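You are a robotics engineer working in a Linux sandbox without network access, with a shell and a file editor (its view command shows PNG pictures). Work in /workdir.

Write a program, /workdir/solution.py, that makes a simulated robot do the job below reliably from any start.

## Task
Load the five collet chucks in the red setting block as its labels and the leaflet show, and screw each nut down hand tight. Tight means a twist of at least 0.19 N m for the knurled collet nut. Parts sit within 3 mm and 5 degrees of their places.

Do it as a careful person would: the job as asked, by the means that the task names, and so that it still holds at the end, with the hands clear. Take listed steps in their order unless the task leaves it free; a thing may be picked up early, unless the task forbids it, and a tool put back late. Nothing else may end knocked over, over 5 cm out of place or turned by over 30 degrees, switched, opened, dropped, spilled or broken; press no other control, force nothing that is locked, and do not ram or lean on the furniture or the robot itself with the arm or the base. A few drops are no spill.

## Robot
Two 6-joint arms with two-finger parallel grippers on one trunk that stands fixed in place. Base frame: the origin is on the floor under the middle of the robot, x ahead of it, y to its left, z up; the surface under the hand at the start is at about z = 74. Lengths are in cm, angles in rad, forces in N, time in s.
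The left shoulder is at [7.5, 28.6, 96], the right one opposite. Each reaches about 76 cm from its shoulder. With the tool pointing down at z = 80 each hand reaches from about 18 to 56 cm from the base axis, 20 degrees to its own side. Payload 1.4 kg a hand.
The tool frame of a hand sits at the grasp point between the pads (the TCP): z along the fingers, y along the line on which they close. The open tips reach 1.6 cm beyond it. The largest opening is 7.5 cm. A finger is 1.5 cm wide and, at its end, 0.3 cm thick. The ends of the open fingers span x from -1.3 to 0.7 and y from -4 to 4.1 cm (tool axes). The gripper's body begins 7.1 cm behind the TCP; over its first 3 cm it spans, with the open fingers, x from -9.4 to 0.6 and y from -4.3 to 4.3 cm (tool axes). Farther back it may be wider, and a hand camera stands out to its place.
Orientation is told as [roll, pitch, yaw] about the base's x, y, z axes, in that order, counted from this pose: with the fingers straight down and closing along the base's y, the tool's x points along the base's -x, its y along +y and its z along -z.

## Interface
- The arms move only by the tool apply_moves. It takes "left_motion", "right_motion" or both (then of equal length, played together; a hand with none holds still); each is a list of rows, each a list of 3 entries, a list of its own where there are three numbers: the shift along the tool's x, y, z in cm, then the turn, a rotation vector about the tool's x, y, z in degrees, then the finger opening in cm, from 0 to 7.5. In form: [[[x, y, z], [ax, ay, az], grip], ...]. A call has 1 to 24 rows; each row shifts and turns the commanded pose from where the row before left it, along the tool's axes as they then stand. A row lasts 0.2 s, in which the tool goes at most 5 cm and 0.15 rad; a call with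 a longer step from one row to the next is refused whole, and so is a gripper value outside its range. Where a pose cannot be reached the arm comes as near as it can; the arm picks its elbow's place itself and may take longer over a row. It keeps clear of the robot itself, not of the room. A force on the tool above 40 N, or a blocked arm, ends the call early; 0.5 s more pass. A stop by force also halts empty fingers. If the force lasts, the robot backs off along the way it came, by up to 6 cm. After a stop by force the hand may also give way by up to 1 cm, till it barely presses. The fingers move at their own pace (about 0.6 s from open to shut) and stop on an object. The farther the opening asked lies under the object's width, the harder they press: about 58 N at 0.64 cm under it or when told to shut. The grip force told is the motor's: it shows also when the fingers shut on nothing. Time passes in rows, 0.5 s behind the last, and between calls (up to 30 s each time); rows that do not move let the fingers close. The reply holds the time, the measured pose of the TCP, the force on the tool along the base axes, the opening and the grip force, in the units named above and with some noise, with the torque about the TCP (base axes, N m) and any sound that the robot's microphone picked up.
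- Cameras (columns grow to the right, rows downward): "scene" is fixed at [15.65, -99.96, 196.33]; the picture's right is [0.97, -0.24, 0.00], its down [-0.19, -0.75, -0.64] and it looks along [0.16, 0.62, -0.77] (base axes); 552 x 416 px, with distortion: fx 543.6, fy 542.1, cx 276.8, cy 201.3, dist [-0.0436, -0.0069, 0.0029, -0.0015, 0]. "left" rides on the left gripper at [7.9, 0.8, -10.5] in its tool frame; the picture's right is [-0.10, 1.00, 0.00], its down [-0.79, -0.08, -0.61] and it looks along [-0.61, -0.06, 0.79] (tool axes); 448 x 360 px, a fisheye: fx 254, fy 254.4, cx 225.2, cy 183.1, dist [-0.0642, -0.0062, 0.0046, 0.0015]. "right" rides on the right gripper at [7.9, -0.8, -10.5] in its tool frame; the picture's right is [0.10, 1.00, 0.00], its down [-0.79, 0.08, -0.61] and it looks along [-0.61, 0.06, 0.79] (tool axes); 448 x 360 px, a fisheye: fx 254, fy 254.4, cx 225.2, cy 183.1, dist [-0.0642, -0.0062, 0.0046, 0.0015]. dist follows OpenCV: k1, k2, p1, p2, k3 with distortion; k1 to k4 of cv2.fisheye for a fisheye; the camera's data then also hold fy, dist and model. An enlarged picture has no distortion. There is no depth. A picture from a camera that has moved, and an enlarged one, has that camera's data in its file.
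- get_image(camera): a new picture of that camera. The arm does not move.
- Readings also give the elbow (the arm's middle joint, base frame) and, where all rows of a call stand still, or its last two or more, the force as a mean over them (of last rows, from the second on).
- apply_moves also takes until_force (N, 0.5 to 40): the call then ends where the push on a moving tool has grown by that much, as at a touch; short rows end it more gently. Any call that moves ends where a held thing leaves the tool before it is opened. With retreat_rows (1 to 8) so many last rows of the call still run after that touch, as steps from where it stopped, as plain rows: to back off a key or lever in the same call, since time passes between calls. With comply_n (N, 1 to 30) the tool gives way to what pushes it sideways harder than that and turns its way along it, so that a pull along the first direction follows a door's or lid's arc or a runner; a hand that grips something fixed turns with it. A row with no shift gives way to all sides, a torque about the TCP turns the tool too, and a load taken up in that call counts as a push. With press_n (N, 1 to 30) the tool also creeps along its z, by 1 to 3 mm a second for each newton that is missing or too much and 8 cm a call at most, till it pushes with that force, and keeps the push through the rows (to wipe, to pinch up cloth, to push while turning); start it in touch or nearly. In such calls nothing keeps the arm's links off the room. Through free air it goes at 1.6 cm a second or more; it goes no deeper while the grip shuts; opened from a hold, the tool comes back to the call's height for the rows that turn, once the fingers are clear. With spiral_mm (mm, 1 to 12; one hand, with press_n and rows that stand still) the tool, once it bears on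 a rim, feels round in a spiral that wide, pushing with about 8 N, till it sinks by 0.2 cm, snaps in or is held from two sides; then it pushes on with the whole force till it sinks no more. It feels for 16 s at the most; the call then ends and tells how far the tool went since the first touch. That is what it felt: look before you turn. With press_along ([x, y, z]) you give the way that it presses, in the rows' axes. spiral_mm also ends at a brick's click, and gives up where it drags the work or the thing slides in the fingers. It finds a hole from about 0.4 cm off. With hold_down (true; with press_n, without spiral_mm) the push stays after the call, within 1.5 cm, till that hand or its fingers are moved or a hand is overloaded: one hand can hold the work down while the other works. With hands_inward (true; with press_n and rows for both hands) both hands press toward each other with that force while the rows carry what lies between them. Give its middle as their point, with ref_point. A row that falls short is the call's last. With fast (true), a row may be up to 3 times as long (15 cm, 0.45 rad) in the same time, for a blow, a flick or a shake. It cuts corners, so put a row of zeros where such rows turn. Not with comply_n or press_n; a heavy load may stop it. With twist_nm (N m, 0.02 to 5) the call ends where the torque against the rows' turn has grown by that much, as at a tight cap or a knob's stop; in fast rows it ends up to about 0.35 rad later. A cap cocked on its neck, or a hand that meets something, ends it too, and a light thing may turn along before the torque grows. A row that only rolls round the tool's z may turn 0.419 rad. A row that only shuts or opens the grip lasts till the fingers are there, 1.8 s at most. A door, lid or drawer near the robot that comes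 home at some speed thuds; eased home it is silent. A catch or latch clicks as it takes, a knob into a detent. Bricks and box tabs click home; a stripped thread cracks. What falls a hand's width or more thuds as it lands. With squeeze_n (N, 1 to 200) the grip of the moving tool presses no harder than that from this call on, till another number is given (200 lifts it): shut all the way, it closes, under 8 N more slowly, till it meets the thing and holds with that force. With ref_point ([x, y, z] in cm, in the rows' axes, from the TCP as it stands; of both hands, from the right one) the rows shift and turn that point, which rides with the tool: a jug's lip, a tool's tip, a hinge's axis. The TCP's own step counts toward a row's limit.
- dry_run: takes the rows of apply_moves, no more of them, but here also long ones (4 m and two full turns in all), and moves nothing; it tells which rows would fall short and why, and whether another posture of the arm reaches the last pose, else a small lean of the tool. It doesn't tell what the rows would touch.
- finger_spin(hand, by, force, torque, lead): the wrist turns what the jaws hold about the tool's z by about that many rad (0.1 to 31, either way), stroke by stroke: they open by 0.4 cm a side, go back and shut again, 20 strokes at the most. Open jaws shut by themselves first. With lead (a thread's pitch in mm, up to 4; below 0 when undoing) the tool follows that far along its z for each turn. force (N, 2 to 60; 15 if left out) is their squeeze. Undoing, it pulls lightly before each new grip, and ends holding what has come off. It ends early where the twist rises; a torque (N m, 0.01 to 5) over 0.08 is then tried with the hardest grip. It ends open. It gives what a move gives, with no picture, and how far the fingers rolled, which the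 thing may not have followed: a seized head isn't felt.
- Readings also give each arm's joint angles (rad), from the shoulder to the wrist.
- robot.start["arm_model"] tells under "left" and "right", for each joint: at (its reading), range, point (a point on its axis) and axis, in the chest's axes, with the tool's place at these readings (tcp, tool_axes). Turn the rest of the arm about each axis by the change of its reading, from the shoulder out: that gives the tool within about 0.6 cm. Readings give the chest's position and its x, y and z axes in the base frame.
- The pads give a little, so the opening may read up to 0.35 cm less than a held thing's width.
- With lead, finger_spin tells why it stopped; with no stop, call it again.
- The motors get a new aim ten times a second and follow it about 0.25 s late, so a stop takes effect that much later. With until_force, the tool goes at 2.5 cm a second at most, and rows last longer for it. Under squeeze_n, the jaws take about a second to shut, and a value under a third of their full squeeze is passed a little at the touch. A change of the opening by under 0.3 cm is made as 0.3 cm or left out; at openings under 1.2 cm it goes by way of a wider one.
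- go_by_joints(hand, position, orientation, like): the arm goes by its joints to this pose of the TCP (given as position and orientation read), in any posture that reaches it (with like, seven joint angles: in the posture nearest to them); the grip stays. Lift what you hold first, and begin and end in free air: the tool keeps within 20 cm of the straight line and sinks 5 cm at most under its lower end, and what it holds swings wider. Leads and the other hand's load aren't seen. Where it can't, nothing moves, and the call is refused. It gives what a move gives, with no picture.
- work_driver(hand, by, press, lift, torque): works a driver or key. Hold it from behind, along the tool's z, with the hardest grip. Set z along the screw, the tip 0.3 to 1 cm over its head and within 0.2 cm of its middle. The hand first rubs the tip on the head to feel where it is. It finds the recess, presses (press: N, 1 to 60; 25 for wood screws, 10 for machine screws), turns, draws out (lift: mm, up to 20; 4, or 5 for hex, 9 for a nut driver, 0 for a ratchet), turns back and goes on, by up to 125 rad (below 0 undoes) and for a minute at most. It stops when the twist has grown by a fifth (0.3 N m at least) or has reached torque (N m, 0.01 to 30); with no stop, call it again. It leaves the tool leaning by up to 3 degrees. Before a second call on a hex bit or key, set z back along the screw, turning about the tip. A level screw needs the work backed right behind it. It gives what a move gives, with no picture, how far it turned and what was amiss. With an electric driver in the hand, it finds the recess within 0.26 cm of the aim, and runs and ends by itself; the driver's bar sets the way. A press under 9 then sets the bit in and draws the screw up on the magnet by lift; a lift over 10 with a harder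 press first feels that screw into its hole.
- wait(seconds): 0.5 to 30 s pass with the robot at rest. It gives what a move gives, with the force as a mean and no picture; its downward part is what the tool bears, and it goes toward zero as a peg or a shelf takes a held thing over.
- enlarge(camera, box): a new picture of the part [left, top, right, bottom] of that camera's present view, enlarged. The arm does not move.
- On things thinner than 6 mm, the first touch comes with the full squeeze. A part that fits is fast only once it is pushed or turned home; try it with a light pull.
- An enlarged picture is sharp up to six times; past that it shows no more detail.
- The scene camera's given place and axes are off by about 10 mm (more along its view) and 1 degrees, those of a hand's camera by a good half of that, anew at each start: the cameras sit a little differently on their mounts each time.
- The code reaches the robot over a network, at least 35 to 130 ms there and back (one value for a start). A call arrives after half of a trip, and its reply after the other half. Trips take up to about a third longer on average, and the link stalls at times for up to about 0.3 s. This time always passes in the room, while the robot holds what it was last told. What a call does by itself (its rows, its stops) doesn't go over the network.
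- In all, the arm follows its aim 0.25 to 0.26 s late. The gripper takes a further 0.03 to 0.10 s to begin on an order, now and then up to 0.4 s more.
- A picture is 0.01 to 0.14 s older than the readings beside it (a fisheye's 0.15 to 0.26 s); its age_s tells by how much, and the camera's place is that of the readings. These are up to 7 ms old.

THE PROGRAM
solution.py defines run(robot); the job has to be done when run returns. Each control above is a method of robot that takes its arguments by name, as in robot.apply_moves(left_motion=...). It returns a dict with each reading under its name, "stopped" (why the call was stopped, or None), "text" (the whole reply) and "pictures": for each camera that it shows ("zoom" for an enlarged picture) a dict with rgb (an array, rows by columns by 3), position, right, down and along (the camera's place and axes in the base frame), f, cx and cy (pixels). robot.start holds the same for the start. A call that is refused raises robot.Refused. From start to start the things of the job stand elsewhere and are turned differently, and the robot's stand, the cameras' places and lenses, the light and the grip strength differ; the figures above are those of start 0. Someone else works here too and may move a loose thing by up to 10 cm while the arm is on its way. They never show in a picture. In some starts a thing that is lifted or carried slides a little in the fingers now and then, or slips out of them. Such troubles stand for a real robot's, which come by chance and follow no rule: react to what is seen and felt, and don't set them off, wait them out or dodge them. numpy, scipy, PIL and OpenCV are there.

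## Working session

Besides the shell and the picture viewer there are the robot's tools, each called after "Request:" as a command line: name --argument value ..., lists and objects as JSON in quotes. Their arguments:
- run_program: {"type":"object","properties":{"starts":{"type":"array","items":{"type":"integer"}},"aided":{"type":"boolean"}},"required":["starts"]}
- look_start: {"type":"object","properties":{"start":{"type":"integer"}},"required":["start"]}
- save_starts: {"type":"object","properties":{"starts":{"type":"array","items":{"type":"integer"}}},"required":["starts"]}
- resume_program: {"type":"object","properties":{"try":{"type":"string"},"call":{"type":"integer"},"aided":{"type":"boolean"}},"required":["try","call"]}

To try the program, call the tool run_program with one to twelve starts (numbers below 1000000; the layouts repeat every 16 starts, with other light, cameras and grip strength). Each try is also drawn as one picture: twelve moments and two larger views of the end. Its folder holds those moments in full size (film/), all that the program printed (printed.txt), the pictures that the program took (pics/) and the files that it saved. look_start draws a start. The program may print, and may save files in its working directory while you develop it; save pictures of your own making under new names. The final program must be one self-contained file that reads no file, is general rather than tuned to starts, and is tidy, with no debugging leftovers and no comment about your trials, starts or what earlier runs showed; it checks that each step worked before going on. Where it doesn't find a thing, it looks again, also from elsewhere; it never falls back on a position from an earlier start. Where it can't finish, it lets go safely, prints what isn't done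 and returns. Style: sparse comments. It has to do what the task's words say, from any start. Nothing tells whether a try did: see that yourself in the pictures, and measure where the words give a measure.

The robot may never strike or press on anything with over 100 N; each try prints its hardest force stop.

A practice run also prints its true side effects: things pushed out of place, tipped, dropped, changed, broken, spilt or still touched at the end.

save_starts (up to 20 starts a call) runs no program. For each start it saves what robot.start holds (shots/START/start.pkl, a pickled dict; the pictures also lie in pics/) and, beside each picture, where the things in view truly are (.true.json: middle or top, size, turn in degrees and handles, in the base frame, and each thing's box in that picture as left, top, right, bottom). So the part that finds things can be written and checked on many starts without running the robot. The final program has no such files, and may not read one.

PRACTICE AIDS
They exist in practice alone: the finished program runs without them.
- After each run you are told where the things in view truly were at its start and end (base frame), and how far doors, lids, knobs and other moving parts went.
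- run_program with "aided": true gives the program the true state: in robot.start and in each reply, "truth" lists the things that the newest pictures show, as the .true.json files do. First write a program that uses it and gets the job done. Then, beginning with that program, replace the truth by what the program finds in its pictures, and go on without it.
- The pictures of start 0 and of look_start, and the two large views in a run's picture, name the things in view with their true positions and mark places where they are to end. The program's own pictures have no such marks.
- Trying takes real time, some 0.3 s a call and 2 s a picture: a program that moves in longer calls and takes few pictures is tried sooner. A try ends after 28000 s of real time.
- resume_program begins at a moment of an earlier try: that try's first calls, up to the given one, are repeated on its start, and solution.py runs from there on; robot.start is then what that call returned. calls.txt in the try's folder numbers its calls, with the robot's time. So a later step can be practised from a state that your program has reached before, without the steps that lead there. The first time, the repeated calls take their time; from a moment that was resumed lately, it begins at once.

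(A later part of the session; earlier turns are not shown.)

View /tmp/a.png

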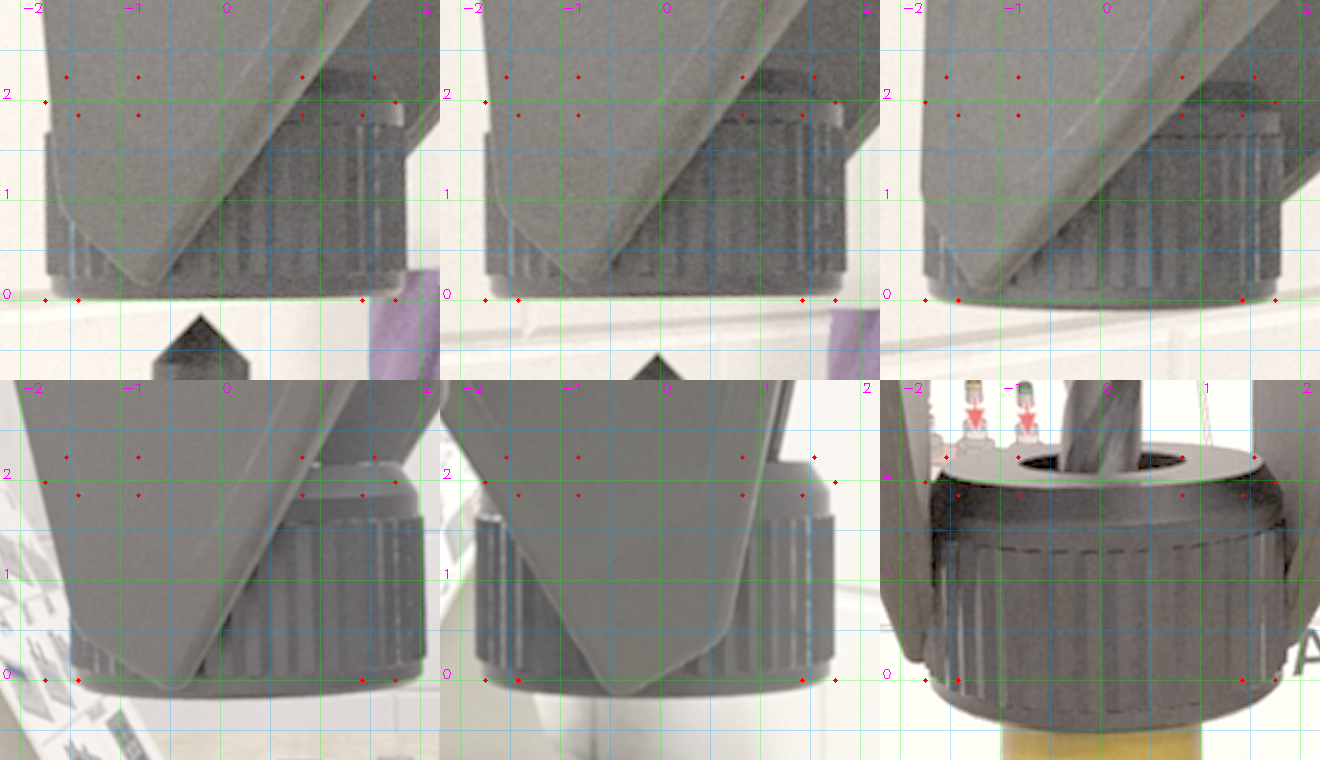

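```bash
cd /workdir/dev; grep -n "found\|inspect" ../runs/020_start37/log.txt | head -10 | cut -c1-900; grep -A12 "MOVE collet12" ../runs/020_start37/log.txt | grep -E "n[0-9]+_" | cut -c1-100; grep -B3 "not between" ../runs/020_start*/log.txt | grep -E "pregrasp|closed" | cut -d/ -f3- | cut -c1-150; grep -A22 "MOVE collet12" ../runs/020_start39/log.txt | cut -c1-150
```

```text
1:[37 t41 r215 c28] found (cutter10@[ 64.9 -21.   78.4] cutter9@[ 62.3 -32.7  79.7] cutter8@[ 61.4 -36.7  78. ] cutter6@[ 64.  -24.9  79.1] cutter12@[ 63.1 -28.8  78.6] chuck@[37.8  5.5 76.1] chuck@[62.9 33.  76.1] chuck@[53.4 40.7 75.9] chuck@[36.1 16.8 75.9] chuck@[49.7  8.6 76.1] nut@[43.3 -5.6 75.1] nut@[ 57.7 -45.6  75.1] nut@[ 36.2 -25.6  75.1] nut@[ 35.1 -42.4  75.2] nut@[34.  -4.1 75.1] collet6@[64.  -0.2 75.8] collet9@[ 36.7 -13.9  75.8] collet8@[ 34.4 -31.5  75.8] collet12@[ 41.4 -22.1  75. ]) doubtful () missing ((collet 10))
5:[43 t80 r248 c29] n001_inspect [28.4 -0.3 75.5] () () () ()
9:[48 t86 r258 c29] n002_inspect [28.4  6.9 75.5] () () (collet10@[33.1 21.  75.8]) (0.21)
13:[55 t100 r274 c30] n003_inspect [ 59.  -30.3  75.5] () () () ()
17:[61 t113 r290 c30] n004_inspect [75.2 65.4 75.5] () () () ()
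21:[67 t122 r304 c31] n005_inspect [ 60.8 -12.   75.5] () () () ()
25:[72 t129 r316 c32] n006_inspect [60.8 -4.8 75.5] () () () ()
29:[77 t136 r326 c33] n007_inspect [60.8  2.4 75.5] () () (collet10@[ 46.4 -20.8  76.7]) (0.30)
33:[82 t144 r337 c34] n008_inspect [60.8  9.6 75.5] () () () ()
104:[244 t435 r782 c48] n040_inspect [49.57  8.56 76.  ] (chuck@[49.5  9.2 76. ]) (0.84) () ()
[491 t824 r1475 c72] n099_pregrasp 0.62 [-0.21  0.   -0.  ]
[499 t836 r1493 c72] n100_guide 0.74
[499 t836 r1493 c72] n101_hold 0.59 [0.04 0.16 0.06] [ 1.64  2.34 -0.03]
[504 t840 r1501 c72] n102_guide 0.79
[504 t840 r1501 c72] n103_hold 0.53 [0.08 0.01 0.06] [ 0.04 -3.02  0.08]
[509 t844 r1509 c73] n104_guide 0.78
[509 t844 r1509 c73] n105_hold 0.52 [0.03 0.02 0.03] [-0.36 -1.57  0.04]
020_start37/log.txt-[230 t412 r750 c46] n039_pregrasp 0.94 [-0.09 -0.08 -0.14]
020_start37/log.txt-[235 t420 r760 c46] closed 0.00 2.72 [ 0.43  0.34 -0.68 -0.02  0.01 -0.01]
020_start39/log.txt-[545 t925 r1621 c72] n108_pregrasp 0.89 [ 0.38 -0.3  -0.02]
020_start39/log.txt-[549 t930 r1626 c72] closed 0.00 1.95 [ 0.12 -0.12  0.24  0.   -0.   -0.  ]
020_start45/log.txt-[1092 t1759 r3112 c94] n221_pregrasp 0.43 [-0.11  0.41 -0.02]
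020_start45/log.txt-[1096 t1764 r3116 c94] closed 0.00 3.50 [-0.02 -0.02  0.02  0.    0.    0.  ]
[468 t802 r1420 c63] MOVE collet12@[ 46.8 -45.5  76.6] right 0.53 to 12 [ 55.92 -17.72  85.  ] 3.36 20.00
[470 t809 r1427 c63] n088_pregrasp 0.81 [-0.19 -0.05 -0.1 ]
[473 t813 r1432 c63] closed 1.80 1.95 [-0.01 -0.06  0.2   0.01  0.    0.  ]
[477 t828 r1457 c63] watch 22.58 8.20
[479 t828 r1460 c64] n089_guide 0.67
[479 t828 r1460 c64] n090_hold 0.50 [-0.1   0.03  0.84] [-0.84 -1.61  0.03]
[480 t831 r1464 c64] steer 0 [-0.07  0.03 -0.03] [-0.34 -0.35  0.  ]
[482 t831 r1467 c64] n091_guide 0.70
[482 t831 r1469 c65] n092_hold 0.42 [-0.27  0.13 -0.46] [ 6.48 -1.62 -0.18]
[485 t837 r1479 c65] steer 2 [-0.34  0.13 -0.34] [-0.14 -1.09  0.  ]
[487 t837 r1482 c65] n093_guide 0.73
[487 t837 r1483 c67] n094_hold 0.51 [ 0.21 -0.13 -1.47] [-9.49  3.8   0.17]
[487 t837 r1483 c67] TROUBLE out of reach
[487 t837 r1483 c67] SAVED 
[491 t845 r1497 c67] n095_hold 0.78 [-0.09 -0.16 -0.45] [ 6.02 -1.43 -0.01]
[492 t847 r1499 c67] steer 0 [-0.22 -0.06 -0.16] [-0.57 -0.45  0.  ]
[494 t849 r1503 c67] steer 1 [-0.06 -0.02  0.2 ] [-0.43 -0.57  0.  ]
[497 t853 r1508 c68] MOVE collet12@[ 33.4 -20.5  75.8] right 0.53 to 12 [ 55.92 -17.72  85.  ] 3.36 20.00
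[499 t858 r1513 c68] n096_pregrasp 0.85 [ 0.12 -0.25  0.06]
[502 t862 r1517 c68] closed 1.80 1.95 [-0.    0.    0.08 -0.    0.   -0.  ]
[504 t866 r1523 c68] watch 22.42 8.23
[506 t866 r1527 c68] n097_guide 0.69
[506 t866 r1527 c68] n098_hold 0.74 [-0.03  0.11  0.12] [ 0.01 -0.18  0.  ]
[509 t870 r1532 c68] steer 2 [ 0.13 -0.02  0.1 ] [-0.25  0.25  0.  ]
[511 t870 r1535 c68] n099_guide 0.73
[511 t870 r1535 c68] n100_hold 0.77 [-0.02 -0.02 -0.04] [ 0.04 -0.26  0.  ]
[513 t874 r1540 c68] steer 1 [ 0.02  0.01 -0.12] [-0.29  0.28  0.  ]
[514 t875 r1542 c68] steer 0 [-0.01 -0.    0.07] [-0.3   0.29  0.  ]
[517 t878 r1546 c68] SAVED 
[519 t878 r1549 c69] n101_locate 0.80 0.77 [-0.03 -0.01  0.03] [0.01 0.   1.  ]
[519 t878 r1549 c69] SAVED 
[519 t878 r1550 c70] MOVE collet10@[ 48.1 -55.2  75.9] right 0.59 to 10 [ 55.9  -11.32  85.  ] 3.39 30.00
[521 t885 r1557 c70] n102_pregrasp 0.90 [-0.   -0.06  0.04]
[526 t891 r1564 c70] closed 1.83 1.95 [-0.06 -0.03  0.13  0.   -0.    0.  ]
[530 t906 r1587 c70] watch 21.30 16.02
[532 t906 r1590 c70] n103_guide 0.73
[532 t906 r1590 c71] n104_hold 0.86 [-0.02  0.09  0.04] [ 0.16 -0.23 -0.  ]
[533 t908 r1593 c71] steer 0 [-0.02  0.04  0.11] [0.7  0.13 0.  ]
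[535 t908 r1598 c71] n105_guide 0.77
[535 t908 r1598 c71] n106_hold 0.89 [-0.02 -0.    0.06] [0.   0.11 0.  ]
```

```bash
cd /workdir/dev; ls; wc -l src/*.py
```

```text
__pycache__
build.py
calls.py
ed.py
fitk.py
fitk2.py
g1.py
g2.py
g3.py
g4.py
g5.py
harness.py
kin0.py
linkfit.py
m.py
mock.py
par.sh
pick_survey.py
prep.py
q.py
sfm.py
sol.py
src
st.py
t_cal.py
t_find.py
t_plan.py
top.py
util.py
x_common.py
x_data.py
x_fine.py
x_geo.py
x_phys1.py
x_phys2.py
x_run.py
x_survey.py
   110 src/00_head.py
   130 src/10_arm.py
    57 src/20_view.py
   147 src/22_shape.py
    57 src/24_parts.py
    74 src/26_hand.py
   192 src/30_calib.py
   114 src/35_fit.py
   426 src/40_find.py
    85 src/44_route.py
   208 src/45_plan.py
    95 src/50_body.py
    17 src/60_survey.py
    85 src/65_hands.py
   224 src/70_handle.py
   301 src/80_job.py
  2322 total
```

```bash
cd /workdir/dev; cat src/00_head.py src/10_arm.py src/20_view.py src/22_shape.py src/24_parts.py src/26_hand.py
```

```text
"""Loads five collet chucks in the setting block: chucks, collets, cutters, then nuts. Units: cm, rad, N."""
import copy
import functools
import itertools
from collections import Counter
from dataclasses import dataclass

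import cv2
import numpy as np
import scipy.sparse as sparse
from scipy import ndimage
from scipy.optimize import linear_sum_assignment
from scipy.sparse.csgraph import dijkstra
from scipy.spatial import ConvexHull
from scipy.spatial.transform import Rotation

cv2.setNumThreads(1)
X, Y, Z = np.eye(3)
DOWN = np.diag([-1.0, 1.0, -1.0])


class Trouble(Exception):
    """A step did not work out."""


# ---------------------------------------------------------------- geometry

def norm(v):
    return np.sqrt(np.einsum("...i,...i", v, v))


def unit(v):
    v = np.asarray(v, float)
    return v / (norm(v)[..., None] + 1e-12)


def skew(v):
    v = np.asarray(v, float)
    k = np.zeros(v.shape[:-1] + (3, 3))
    k[..., 0, 1], k[..., 0, 2], k[..., 1, 2] = -v[..., 2], v[..., 1], -v[..., 0]
    return k - np.swapaxes(k, -1, -2)


def turn(v):
    v = np.asarray(v, float)
    a = norm(v)[..., None, None]
    k = skew(unit(v))
    return np.eye(3) + np.sin(a) * k + (1 - np.cos(a)) * (k @ k)


def about(axis, angle):
    return turn(np.multiply.outer(angle, axis))


def turn_vector(rot):
    return Rotation.from_matrix(rot).as_rotvec()


def turn_between(a, b):
    c = np.cross(a, b)
    return turn(unit(c) * np.arctan2(norm(c), np.dot(a, b)))


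def frame(rot=np.eye(3), pos=(0, 0, 0)):
    rot, pos = np.asarray(rot, float), np.asarray(pos, float)
    m = np.zeros(np.broadcast_shapes(rot.shape[:-2], pos.shape[:-1]) + (4, 4))
    m[..., :3, :3], m[..., :3, 3], m[..., 3, 3] = rot, pos, 1
    return m


def inverse(m):
    rot = np.swapaxes(m[..., :3, :3], -1, -2)
    return frame(rot, -(rot @ m[..., :3, 3:])[..., 0])


def carry(m, points):
    return np.asarray(points, float) @ np.swapaxes(m[..., :3, :3], -1, -2) + m[..., None, :3, 3]


def shifted(m, by):
    return frame(m[..., :3, :3], m[..., :3, 3] + by)


def swung(m, rot, centre):
    return frame(rot, centre - rot @ centre) @ m


def nudge(v):
    return frame(turn(v[3:]), v[:3])


def gap(a, b):
    off = inverse(a) @ b
    return np.r_[off[:3, 3], turn_vector(off[:3, :3])]


def blend(a, b, steps):
    t = np.linspace(0, 1, steps + 1)[1:, None]
    rot = a[:3, :3] @ turn(t * turn_vector(a[:3, :3].T @ b[:3, :3]))
    return frame(rot, a[:3, 3] + t * (b[:3, 3] - a[:3, 3]))


def wrap(angle, period=2 * np.pi):
    return (angle + period / 2) % period - period / 2


def heading(v):
    return np.arctan2(v[..., 1], v[..., 0])


# ---------------------------------------------------------------- arm model

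UPPER, FORE, WRIST, BEND = 26.4, 25.214, 7.407, 0.2405
TIP = np.array([4.4, 0.0, 16.62])
LOW = np.array([-2.5, -1.53, BEND + 0.2, -1.535, -1.535, -2.059])
HIGH = np.array([2.5, 2.05, 3.05, 1.535, 1.535, 2.059])
PLAY = np.radians([0.125, 0, 0, 0, 0.055, 0.027])
SAG = np.radians([0, 0.053, 0.045, 0.62, 1.15, 0])
YIELD = np.radians([0.9, 0.85, 1.03, 6.3, 6.9, 7.4])
LEAN = nudge(np.array([0, 0, 0.2, 0, -0.013, 0]))
MASSES = (1.25, 0.85, 0.45, 0.35, 0.5)


class Arm:
    """Kinematics of one arm, and what has been learnt about the errors of its readings."""

    def __init__(self, name, start):
        self.name, self.side = name, 1 if name == "left" else -1
        self.given_root = frame(pos=(6.0, 30.0 * self.side, 96.0))
        self.root = self.given_root @ LEAN
        self.offsets, self.play, self.sag = np.zeros(6), np.zeros(6), SAG.copy()
        self.read = self.pose_in(start)
        self.given_mount = inverse(self.read) @ camera_pose(start["pictures"][name])
        self.mount = self.given_mount.copy()
        self.joints = self.joints_read(self.read)
        self.width, self.grip = start[name + "_width"], 7.5
        self.load, self.hold, self.pivot, self.slant = None, frame(), np.zeros(3), 0.0
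        self.weight, self.lever = 0.0, np.zeros(3)
        self.aim = self.joints

    def pose_in(self, reply):
        rot = Rotation.from_euler("xyz", reply[self.name + "_orientation"]).as_matrix()
        return frame(rot @ DOWN, reply[self.name + "_position"])

    def chain(self, q):
        """Points on the six joints, their axes and the tool's pose."""
        q0, q1, q2, q3, q4, q5 = np.moveaxis(q, -1, 0)
        yaw = self.root[:3, :3] @ about(Z, q0)
        out, side, up = np.moveaxis(yaw, -1, 0)

        def link(pitch):
            return np.sin(pitch)[..., None] * out + np.cos(pitch)[..., None] * up

        p1 = self.root[:3, 3] + 2 * out
        p2 = p1 + UPPER * link(q1)
        p3 = p2 + FORE * link(q1 + q2 - BEND)
        p4 = p3 + WRIST * link(q1 + q2 + q3)
        wrist = yaw @ about(Y, q1 + q2 + q3)
        rot = wrist @ about(X, -q4) @ about(Z, q5)
        points = np.stack([p1 - 2 * out, p1, p2, p3, p4, p4], -2)
        axes = np.stack([up, side, side, side, -wrist[..., 0], rot[..., 2]], -2)
        return points, axes, frame(rot, p4 + rot @ TIP)

    def forward(self, q):
        return self.chain(q)[2]

    def inverse(self, pose):
        """Joint angles for a pose, and their least distance from a limit (below 0: out of reach)."""
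        pose = inverse(self.root) @ pose
        rot = pose[..., :3, :3]
        w = pose[..., :3, 3] - rot @ TIP
        q0 = heading(w)
        m = about(Z, -q0) @ rot
        q4 = np.arcsin(np.clip(m[..., 1, 2], -1, 1))
        pitch = np.arctan2(m[..., 0, 2], m[..., 2, 2]) % (2 * np.pi)
        r = norm(w[..., :2]) - 2 - WRIST * np.sin(pitch)
        z = w[..., 2] - WRIST * np.cos(pitch)
        c = (r * r + z * z - UPPER ** 2 - FORE ** 2) / (2 * UPPER * FORE)
        elbow = np.arccos(np.clip(c, -1, 1))
        q1 = np.arctan2(r, z) - np.arctan2(FORE * np.sin(elbow), UPPER + FORE * np.cos(elbow))
        q = np.stack([q0, q1, elbow + BEND, pitch - q1 - elbow - BEND, q4, np.arctan2(m[..., 1, 0], m[..., 1, 1])], -1)
        return q, self.room(q)

    def joints_read(self, pose):
        return self.inverse(self.root @ inverse(self.given_root) @ pose)[0]

    def room(self, q):
        """The least distance from a limit; the wrist also keeps off the first joint's axis."""
        pitches = np.cumsum(q[..., 1:4], -1) - [0, BEND, 0]
        out = 2 + np.sin(pitches) @ [UPPER, FORE, WRIST]
        return np.minimum(np.minimum(q - self.offsets - LOW, HIGH + self.offsets - q).min(-1), (out - 5) / 10)

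    def torques(self, q):
        p, axes, tool = self.chain(q)
        centres = [(p[..., k, :] + p[..., k + 1, :]) / 2 for k in (1, 2, 3)]
        centres += [p[..., 4, :] + d * tool[..., :3, 2] for d in (3, 8)]
        total = np.zeros(np.shape(q))
        for k, (centre, mass) in enumerate(zip(centres, MASSES)):
            moment = (np.cross(centre[..., None, :] - p, -0.0981 * mass * Z) * axes).sum(-1)
            total[..., :k + 2] += moment[..., :k + 2]
        return total

    def leverage(self, q):
        """Joint torques for each newton that hangs from the point lever of the tool."""
        p, axes, tool = self.chain(q)
        return (np.cross(carry(tool, [self.lever]) - p, -0.01 * Z) * axes).sum(-1)

    def bias(self, q):
        return self.offsets + self.sag * (self.torques(q) + (self.weight and self.weight * self.leverage(q)))

    def follow(self, q):
        self.play = np.clip(self.play - (q - self.joints), -PLAY, PLAY)
        self.joints = q

    def true_joints(self, q=None, play=None):
        q, play = (self.joints, self.play) if q is None else (q, play)
        return q + self.bias(q) + play

    @property
    def tool(self):
        return self.forward(self.true_joints())

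    def camera(self, q=None, play=None):
        return self.forward(self.true_joints(q, play)) @ self.mount

    def commands(self, q, weight, fresh):
        """Commands that take the soft joints through these true angles, and the readings that go with them.

        The weight borne changes to this one on the way. With fresh, what the last command was off by fades out.
        """
        t = np.linspace(0, 1, len(q))[:, None]
        borne = self.leverage(q) * (self.weight + t * (weight - self.weight))
        readings = q - self.offsets - self.sag * (self.torques(q) + borne) - self.play
        aims = readings - YIELD * borne
        return aims + (self.aim - aims[0]) * (1 - fresh * t), readings

    def assume_free(self):
        self.aim = self.joints - YIELD * self.weight * self.leverage(self.joints)


# ---------------------------------------------------------------- pictures

def camera_pose(picture):
    u, _, vt = np.linalg.svd(np.array([picture["right"], picture["down"], picture["along"]], float).T)
    return frame(u @ vt, picture["position"])


class View:
    """An enlarged picture of a hand's camera, with the best known pose of that camera."""

    def __init__(self, picture, arm):
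        self.rgb, self.f = np.ascontiguousarray(picture["rgb"]), float(picture["f"])
        self.centre = np.array([picture["cx"], picture["cy"]], float) - 0.5
        self.size = np.array(self.rgb.shape[1::-1])
        self.arm, self.width = arm, arm.width
        self.joints = arm.joints_read(camera_pose(picture) @ inverse(arm.given_mount))
        self.play = arm.play.copy()
        self.pose = arm.camera(self.joints, self.play)
        self.fingers = finger_things(arm.tool, arm.width)

    @property
    def eye(self):
        return self.pose[:3, 3]

    @property
    def tool(self):
        return self.pose @ inverse(self.arm.mount)

    def project(self, points):
        c = (points - self.eye) @ self.pose[:3, :3]
        return c[..., :2] / np.maximum(c[..., 2:], 0.5) * self.f + self.centre

    def inside(self, uv, border=2):
        return ((uv >= border) & (uv <= self.size - 1 - border)).all(-1)

    def own_rays(self, uv):
        d = (np.asarray(uv, float) - self.centre) / self.f
        return unit(np.concatenate([d, np.ones(d.shape[:-1] + (1,))], -1))

    def rays(self, uv):
        return self.own_rays(uv) @ self.pose[:3, :3].T


def sample(image, uv):
    flat = np.ascontiguousarray(uv, np.float32).reshape(-1, 2)
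    rows = np.resize(flat, (len(flat) // 1024 + 1, 1024, 2))
    out = cv2.remap(image, rows, None, cv2.INTER_LINEAR, borderMode=cv2.BORDER_REPLICATE)
    return out.reshape(-1, *image.shape[2:])[:len(flat)].reshape(uv.shape[:-1] + image.shape[2:])


def fisheye_pixels(lens, rays):
    r = norm(rays[..., :2]) + 1e-9
    a = np.arctan2(r, rays[..., 2])
    bent = a * (1 + sum(k * a ** (2 * i + 2) for i, k in enumerate(lens["dist"])))
    return rays[..., :2] * (bent / r)[..., None] * [lens["f"], lens["fy"]] + [lens["cx"], lens["cy"]]


# ---------------------------------------------------------------- shapes

CUBE = np.array(list(itertools.product((-1, 1), repeat=3)))


def box_distance(p, box):
    x, y, z = np.moveaxis(abs(p - box[:3]) - box[3:], -1, 0)
    return np.sqrt(np.maximum(x, 0) ** 2 + np.maximum(y, 0) ** 2 + np.maximum(z, 0) ** 2) + np.minimum(np.maximum(np.maximum(x, y), z), 0)


def span(x, y, z):
    ends = np.array([(-a, a) if np.isscalar(a) else a for a in (x, y, z)], float)
    return np.r_[ends.mean(1), np.ptp(ends, axis=1) / 2]


def loop(corners):
    return list(zip(corners, corners[1:] + corners[:1]))


def rectangle(x, y, z, middle=(0, 0), trim=0.0):
    sides = np.array(loop([(middle[0] + i * x, middle[1] + j * y, z) for i, j in ((1, 1), (-1, 1), (-1, -1), (1, -1))]))
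    inward = trim * unit(sides[:, 1] - sides[:, 0])
    return list(sides + np.stack([inward, -inward], 1))


class Shape:
    """A solid made of an outline of (z, r) turned about z, and boxes; rims (z, r, x, y) and lines show as edges."""
    CELL, PAD = 0.04, 4.0

    def __init__(self, outline=(), boxes=(), rims=(), lines=(), flanks=None):
        self.outline, self.boxes = np.array(outline, float).reshape(-1, 2), list(boxes)
        self.rims = np.array([(tuple(rim) + (0, 0))[:4] for rim in rims], float).reshape(-1, 4)
        self.lines = np.array(lines, float).reshape(-1, 2, 3)
        pairs = np.stack([self.outline[:-1], self.outline[1:]], 1)
        self.flanks = pairs[pairs[:, 1, 0] - pairs[:, 0, 0] > 0.3] if flanks is None else np.array(flanks, float)
        hull = list(self.boxes)
        if len(self.outline):
            self.length, self.radius = self.outline.max(0)
            hull.append(span(self.radius, self.radius, (0, self.length)))
            cells = np.zeros((int((self.radius + self.PAD) / self.CELL), int((self.length + 2 * self.PAD) / self.CELL)), np.uint8)
            corners = np.vstack([self.outline, self.outline[[-1, 0]] * [1, 0]]) + [self.PAD, 0]
            cv2.fillPoly(cells, [np.int32(np.round(corners / self.CELL))], 1)
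            self.table = self.CELL * (ndimage.distance_transform_edt(1 - cells) - ndimage.distance_transform_edt(cells) + cells)
        hull = np.array(hull)
        self.hull = span(*np.stack([(hull[:, :3] - hull[:, 3:]).min(0), (hull[:, :3] + hull[:, 3:]).max(0)], 1))

    def distance(self, p):
        d = [box_distance(p, box) for box in self.boxes]
        if len(self.outline):
            at = np.stack([norm(p[..., :2]), p[..., 2] + self.PAD], -1) / self.CELL
            cell = np.clip(np.rint(at), 0, np.array(self.table.shape) - 1).astype(int)
            d.append(self.table[cell[..., 0], cell[..., 1]] + self.CELL * np.maximum(norm(at - cell) - 1, 0))
        return np.min(d, axis=0)

    def edges(self, eye, spacing):
        """Points on the edges that an eye at this place sees, and the edges' directions there."""
        lines, points, ways = list(self.lines), [], []
        for (z0, r0), (z1, r1) in self.flanks:
            cosine = (r0 + (r1 - r0) / (z1 - z0) * (eye[2] - z0)) / (norm(eye[:2]) + 1e-9)
            for side in (-1, 1) if abs(cosine) < 0.8 else ():
                out = about(Z, heading(eye) + side * np.arccos(cosine))[:, 0]
                lines.append((r0 * out + z0 * Z, r1 * out + z1 * Z))
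        for a, b in lines:
            count = int(norm(b - a) / spacing) + 1
            points.append(a + (np.arange(count)[:, None] + 0.5) / count * (b - a))
            ways.append(np.tile(unit(b - a), (count, 1)))
        for z, r, x, y in self.rims:
            rot = about(Z, np.linspace(0, 2 * np.pi, int(2 * np.pi * r / spacing) + 4, endpoint=False))
            points.append(rot[..., 0] * r + [x, y, z])
            ways.append(rot[..., 1])
        points, ways = np.vstack(points), np.vstack(ways)
        sight = unit(eye - points)
        steps = np.array([0.0, 0.12, 0.25, 0.45, 0.7, 1.1, 1.6, 2.3, 3.2, 4.5, 6.0])
        depth = self.distance(points[:, None] + steps[:, None] * sight[:, None])
        seen = (depth[:, 0] < 0.12) & (depth[:, 1:].min(1) > np.minimum(depth[:, 0], 0) - 0.03)
        seen &= norm(np.cross(ways, sight)) > 0.3
        return points[seen], ways[seen]


@dataclass(eq=False)
class Thing:
    kind: str
    shape: Shape
    pose: np.ndarray
    size: int = 0
    rating: float = 0.0
    origin: np.ndarray = None

    @property
    def axis(self):
        return self.pose[:3, 2]

    @property
    def middle(self):
        return self.point(*self.shape.hull[:3])

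    @property
    def corners(self):
        hull = self.shape.hull
        return carry(self.pose, hull[:3] + hull[3:] * CUBE)

    @property
    def bounds(self):
        middle, half = self.middle, abs(self.pose[:3, :3]) @ self.shape.hull[3:]
        return middle - half, middle + half

    @property
    def foot(self):
        return self.pose[:3, 3]

    @property
    def upright(self):
        return self.axis[2] > 0.9

    def point(self, x, y, z):
        return self.pose[:3, :3] @ [x, y, z] + self.pose[:3, 3]

    def at(self, pose):
        return Thing(self.kind, self.shape, pose, self.size)

    def distance(self, points):
        return self.shape.distance((points - self.pose[:3, 3]) @ self.pose[:3, :3])

    def edges(self, eye, spacing):
        points, ways = self.shape.edges((eye - self.pose[:3, 3]) @ self.pose[:3, :3], spacing)
        return carry(self.pose, points), ways @ self.pose[:3, :3].T


def hidden(points, eye, blockers):
    """Which points an eye cannot see for the things in between."""
    out = np.zeros(len(points), bool)
    for thing in blockers:
        start, end = carry(inverse(thing.pose), points), carry(inverse(thing.pose), [eye])
        hull, run = thing.shape.hull, end - start + 1e-9
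        cross = (np.stack([hull[:3] - hull[3:], hull[:3] + hull[3:]])[:, None] - start) / run
        near, far = np.maximum(cross.min(0).max(1), 0.15 / norm(run)), np.minimum(cross.max(0).min(1), 1)
        todo = np.nonzero(~out & (near < far))[0]
        for _ in range(14):
            if not len(todo):
                break
            room = thing.shape.distance(start[todo] + near[todo, None] * run[todo])
            out[todo[room < 0.02]] = True
            near[todo] += np.maximum(room, 0.12) / norm(run[todo])
            todo = todo[(room >= 0.02) & (near[todo] < far[todo])]
    return out


# ---------------------------------------------------------------- the things of the job

BENCH = 74.0
SIZES = (6, 8, 9, 10, 12)
COLOURS = {6: "red", 8: "yellow", 9: "green", 10: "blue", 12: "white"}
SIGNS = list(itertools.product((-1, 1), repeat=2))

CHUCK = Shape(
    [(0, 0.3), (0.2, 0.55), (0.55, 0.55), (0.7, 0.35), (1.85, 0.35), (1.85, 0.82), (2.25, 0.82), (2.25, 0.89), (7.1, 1.6),
     (7.1, 2.3), (7.9, 2.3), (8.13, 1.9), (8.4, 1.9), (8.62, 2.3), (9.1, 2.3), (9.1, 1.33), (11.3, 1.33), (11.3, 1.38),
     (12.4, 1.38), (12.53, 1.25), (12.53, 1.1), (12.42, 1.0), (9.8, 1.0)],
    rims=[(0.1, 0.45), (1.85, 0.82), (2.25, 0.89), (7.1, 1.6), (7.12, 2.3), (9.04, 2.3), (10.3, 1.33), (12.42, 1.0), (12.42, 1.38)])
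NUT = Shape([(0, 1.75), (1.98, 1.75), (2.22, 1.54), (2.22, 0.82), (1.85, 0.82), (1.85, 1.42), (0, 1.42), (0, 1.75)],
            rims=[(0.05, 1.75), (0, 1.42), (1.98, 1.75), (2.22, 1.54), (2.22, 0.82)])


def collet_shape(bore):
    return Shape([(0, 0.8), (0.2, 0.975), (3.35, 0.975), (3.35, 0.77), (3.66, 0.77), (3.66, bore + 0.08), (3.57, bore), (0, bore), (0, 0.8)],
                 rims=[(0, bore), (0, 0.8), (0.2, 0.975), (2.41, 0.975), (3.27, 0.975), (3.35, 0.77), (3.65, 0.77), (3.57, bore)])


def cutter_shape(radius, shank, length, point):
    return Shape([(0, radius - 0.06), (0.06, radius), (shank, radius), (length - point, radius), (length, 0.01)],
                 rims=[(0.04, radius), (shank, radius), (length - point / 2, radius * (0.5 if point else 0.85))],
                 flanks=[((0.1, radius), (shank, radius)), ((shank, radius * 0.93), (length - point, radius * 0.93))])


COLLETS = {size: collet_shape(size / 20 + 0.025) for size in SIZES}
CUTTERS = {6: cutter_shape(0.3, 4.16, 9.3, 0.2), 8: cutter_shape(0.4, 4.4, 7.2, 0), 9: cutter_shape(0.45, 6.5, 10.5, 0),
           10: cutter_shape(0.5, 5.2, 8.0, 0.5), 12: cutter_shape(0.6, 4.7, 8.3, 0)}

POCKETS = [(0, y) for y in (12.8, 6.4, 0, -6.4, -12.8)]
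KEYS = [(s * 2.35, y) for _, y in POCKETS for s in (-1, 1)]
BLOCK = Shape(
    boxes=[span(3.2, 16.5, (3.65, 7.65)), span(2.9, 16.4, (0.8, 3.65)), span(4, 19.4, (0, 0.8))]
    + [span(0.6, 0.75, (7.65, 8.5)) + [x, y, 0, 0, 0, 0] for x, y in KEYS]
    + [span(0.6, 0.6, (0.8, 1.4)) + [s * 2.4, t * 18.2, 0, 0, 0, 0] for s, t in SIGNS],
    rims=[(7.65, 1.62, x, y) for x, y in POCKETS],
    lines=rectangle(3.2, 16.5, 7.62, trim=0.4) + rectangle(4, 19.4, 0.8, trim=0.2) + [((-3.2, -16, 7.4), (-3.2, 16, 7.4))]
    + [line for key in KEYS for line in rectangle(0.6, 0.65, 8.5, key, 0.1)])
RACK_HOLES = [(-3.5, -7), (-3.5, 0), (-3.5, 7), (3.5, -3.5), (3.5, 3.5)]
RACK = Shape(boxes=[span(7, 10.8, (0, 7.8))], rims=[(7.8, 1.65, x, y) for x, y in RACK_HOLES], lines=rectangle(7, 10.8, 7.8, trim=0.4))
STAND_HOLES = [(0, y) for y in (8, 4, 0, -4, -8)]
STAND = Shape(boxes=[span(2, 10, (0, 2.6))], lines=rectangle(2, 10, 2.6, trim=0.4) + rectangle(2, 10, 0.1, trim=0.4))
PEGS = [(0, y) for y in (9.2, 4.6, 0, -4.6, -9.2)]
STRIP = Shape(boxes=[span(2.2, 11.5, (0, 0.8))] + [span(0.2, 0.2, (0.8, 2.1)) + [x, y, 0, 0, 0, 0] for x, y in PEGS],
              lines=rectangle(2.2, 11.5, 0.8, trim=0.3))
LEAFLET = Shape(boxes=[span((0, 3), 23, (-1, 32))])
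FIXTURES = {"block": BLOCK, "rack": RACK, "stand": STAND, "strip": STRIP}
KINDS = ("chuck", "collet", "cutter", "nut")


def new_part(kind, size, pose):
    shape = {"chuck": CHUCK, "nut": NUT}.get(kind) or {"collet": COLLETS, "cutter": CUTTERS}[kind][size]
    return Thing(kind, shape, pose, size)


# ---------------------------------------------------------------- the robot's own shape

FINGER_ROWS = [(1.45, -0.5, 0.3), (0.8, -1.0, 0.48), (0, -1.75, 0.65), (-1, -2.7, 0.9), (-2, -3.6, 1.25),
               (-3, -4.4, 1.65), (-4.1, -5.8, 2.1), (-5.7, -9.2, 2.4)]
FINGER_BALLS = np.array([(x, t / 2, z, t / 2 + 0.05 * (1.45 - z)) for z, back, t in FINGER_ROWS
                         for x in np.linspace(back + t / 2, 0.65 - t / 2, int((0.65 - back - t) / max(0.6, t)) + 2)])
BODY_BALLS = np.array([(x, y, -8.4, 2.0) for x in np.linspace(-8.3, -0.5, 4) for y in (-3.2, -1.1, 1.1, 3.2)]
                      + [(-4.4, 0, z, 3.7) for z in (-11.5, -14.5, -17.5)]
                      + [(x, 0, -12.6, 1.3) for x in (0.5, 2.5, 4.5, 6.5)] + [(8.5, y, -12, 2.1) for y in (-0.7, 0.7)])
HAND_BALLS = np.vstack([FINGER_BALLS, FINGER_BALLS * [1, -1, 1, 1], BODY_BALLS])
OPENING = np.outer(np.repeat([0.5, -0.5, 0], [len(FINGER_BALLS), len(FINGER_BALLS), len(BODY_BALLS)]), [0, 1, 0, 0])
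FINGERS = {side: Shape(boxes=[span((back - 0.4, 0.75), sorted((-0.05 * side, (t + 0.15) * side)), (z - 0.3 - t / 2, z + 0.1 + t / 3))
                              for z, back, t in FINGER_ROWS] + [span((-9.4, 0.6), sorted((-4 * side, 2.5 * side)), (-9.5, -6.3))])
           for side in (-1, 1)}
HAND = Shape(boxes=[span((-9.4, 0.6), 4.4, (-9.5, -7.1)), span((-7.3, -1.5), 2.9, (-20, -9.5)),
                    span((7, 10), 2, (-13.5, -10.3)), span((-2, 8), 0.6, (-13.2, -12))])
LINKS = [Shape(boxes=[span(x, 3.4, (-3.4, length + 3.4))]) for x, length in ((3.4, UPPER), ((-8, 3.4), FORE), ((-10.5, 3.4), WRIST))]
TRUNK = Thing("trunk", Shape(boxes=[span((-8, 16.2), 44.3, (79.8, 86)), span((-12, -1), 5, (86, 190))]
                             + [span((1, 11), (y - 5, y + 5), (86, 100)) for y in (-30, 30)]), frame())


def hand_balls(width):
    """Balls (x, y, z, r) that make up a hand, in the tool's frame."""
    return HAND_BALLS + np.multiply.outer(width, OPENING)


def part_balls(part, hold):
    """Balls that make up a part, which has this pose in the tool's frame."""
    z, r = part.shape.outline.T
    heights = np.linspace(0.5, part.shape.length - 0.5, int(part.shape.length / 0.8) + 1)
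    return np.c_[carry(hold, np.outer(heights, Z)), [r[abs(z - h) < abs(z - h).min() + 0.9].max() for h in heights]]


def arm_balls(arm, q, balls):
    """Middles and radii of the balls of a whole arm, with these riding on its tool."""
    p, axes, tool = arm.chain(q)
    _, shoulder, elbow, wrist, hand, _ = np.moveaxis(p, -2, 0)
    tube = (turn(axes[..., 2, :] * BEND) @ unit(wrist - elbow)[..., None])[..., 0]
    links = [elbow + t * (shoulder - elbow) for t in (0, 0.15, 0.3)] + [wrist - d * tube for d in range(0, 25, 4)]
    links += [hand + t * (wrist - hand) + d * axes[..., 4, :] for t in (0, 0.6) for d in (0, 4, 7.5)]
    radii = np.pad(balls[..., 3], [(0, 0)] * (balls.ndim - 2) + [(0, len(links))], constant_values=4.4)
    return np.concatenate([carry(tool, balls[..., :3]), np.stack(links, -2)], -2), radii


def finger_things(tool, width):
    return [Thing("finger", FINGERS[side], tool @ frame(pos=side * width / 2 * Y)) for side in (-1, 1)]


def arm_things(arm, q=None):
    """An arm as things that are in the way of the other one."""
    p, axes, tool = arm.chain(arm.true_joints() if q is None else q)
    ways, side = unit(np.diff(p[1:5], axis=0)), axes[1]
    links = [Thing("link", shape, frame(np.stack([np.cross(side, way), side, way], 1), at)) for shape, at, way in zip(LINKS, p[1:], ways)]
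    return finger_things(tool, arm.width) + [Thing("hand", HAND, tool)] + links


def clearance(points, radii, things, most, floor=BENCH):
    """The least gap, up to some most, between each set of balls and the bench or these things."""
    flat, radii = points.reshape(-1, 3), np.broadcast_to(radii, points.shape[:-1]).ravel()
    if not len(flat):
        return np.zeros(points.shape[:-2])
    room, reach = np.minimum(flat[:, 2] - radii - floor, most), radii + most
    low, high = np.ascontiguousarray(flat.T) - reach, np.ascontiguousarray(flat.T) + reach
    first, last = low.min(1), high.max(1)
    for thing in things:
        a, b = thing.bounds
        if (a < last).all() and (b > first).all():
            near = np.nonzero((low[2] < b[2]) & (high[1] > a[1]) & (low[1] < b[1]) & (high[0] > a[0]) & (low[0] < b[0]))[0]
            near = near[box_distance((flat[near] - thing.pose[:3, 3]) @ thing.pose[:3, :3], thing.shape.hull) < radii[near] + np.maximum(room[near], 0)]
            if len(near):
                room[near] = np.minimum(room[near], thing.distance(flat[near]) - radii[near])
    return room.reshape(points.shape[:-1]).min(-1)
```

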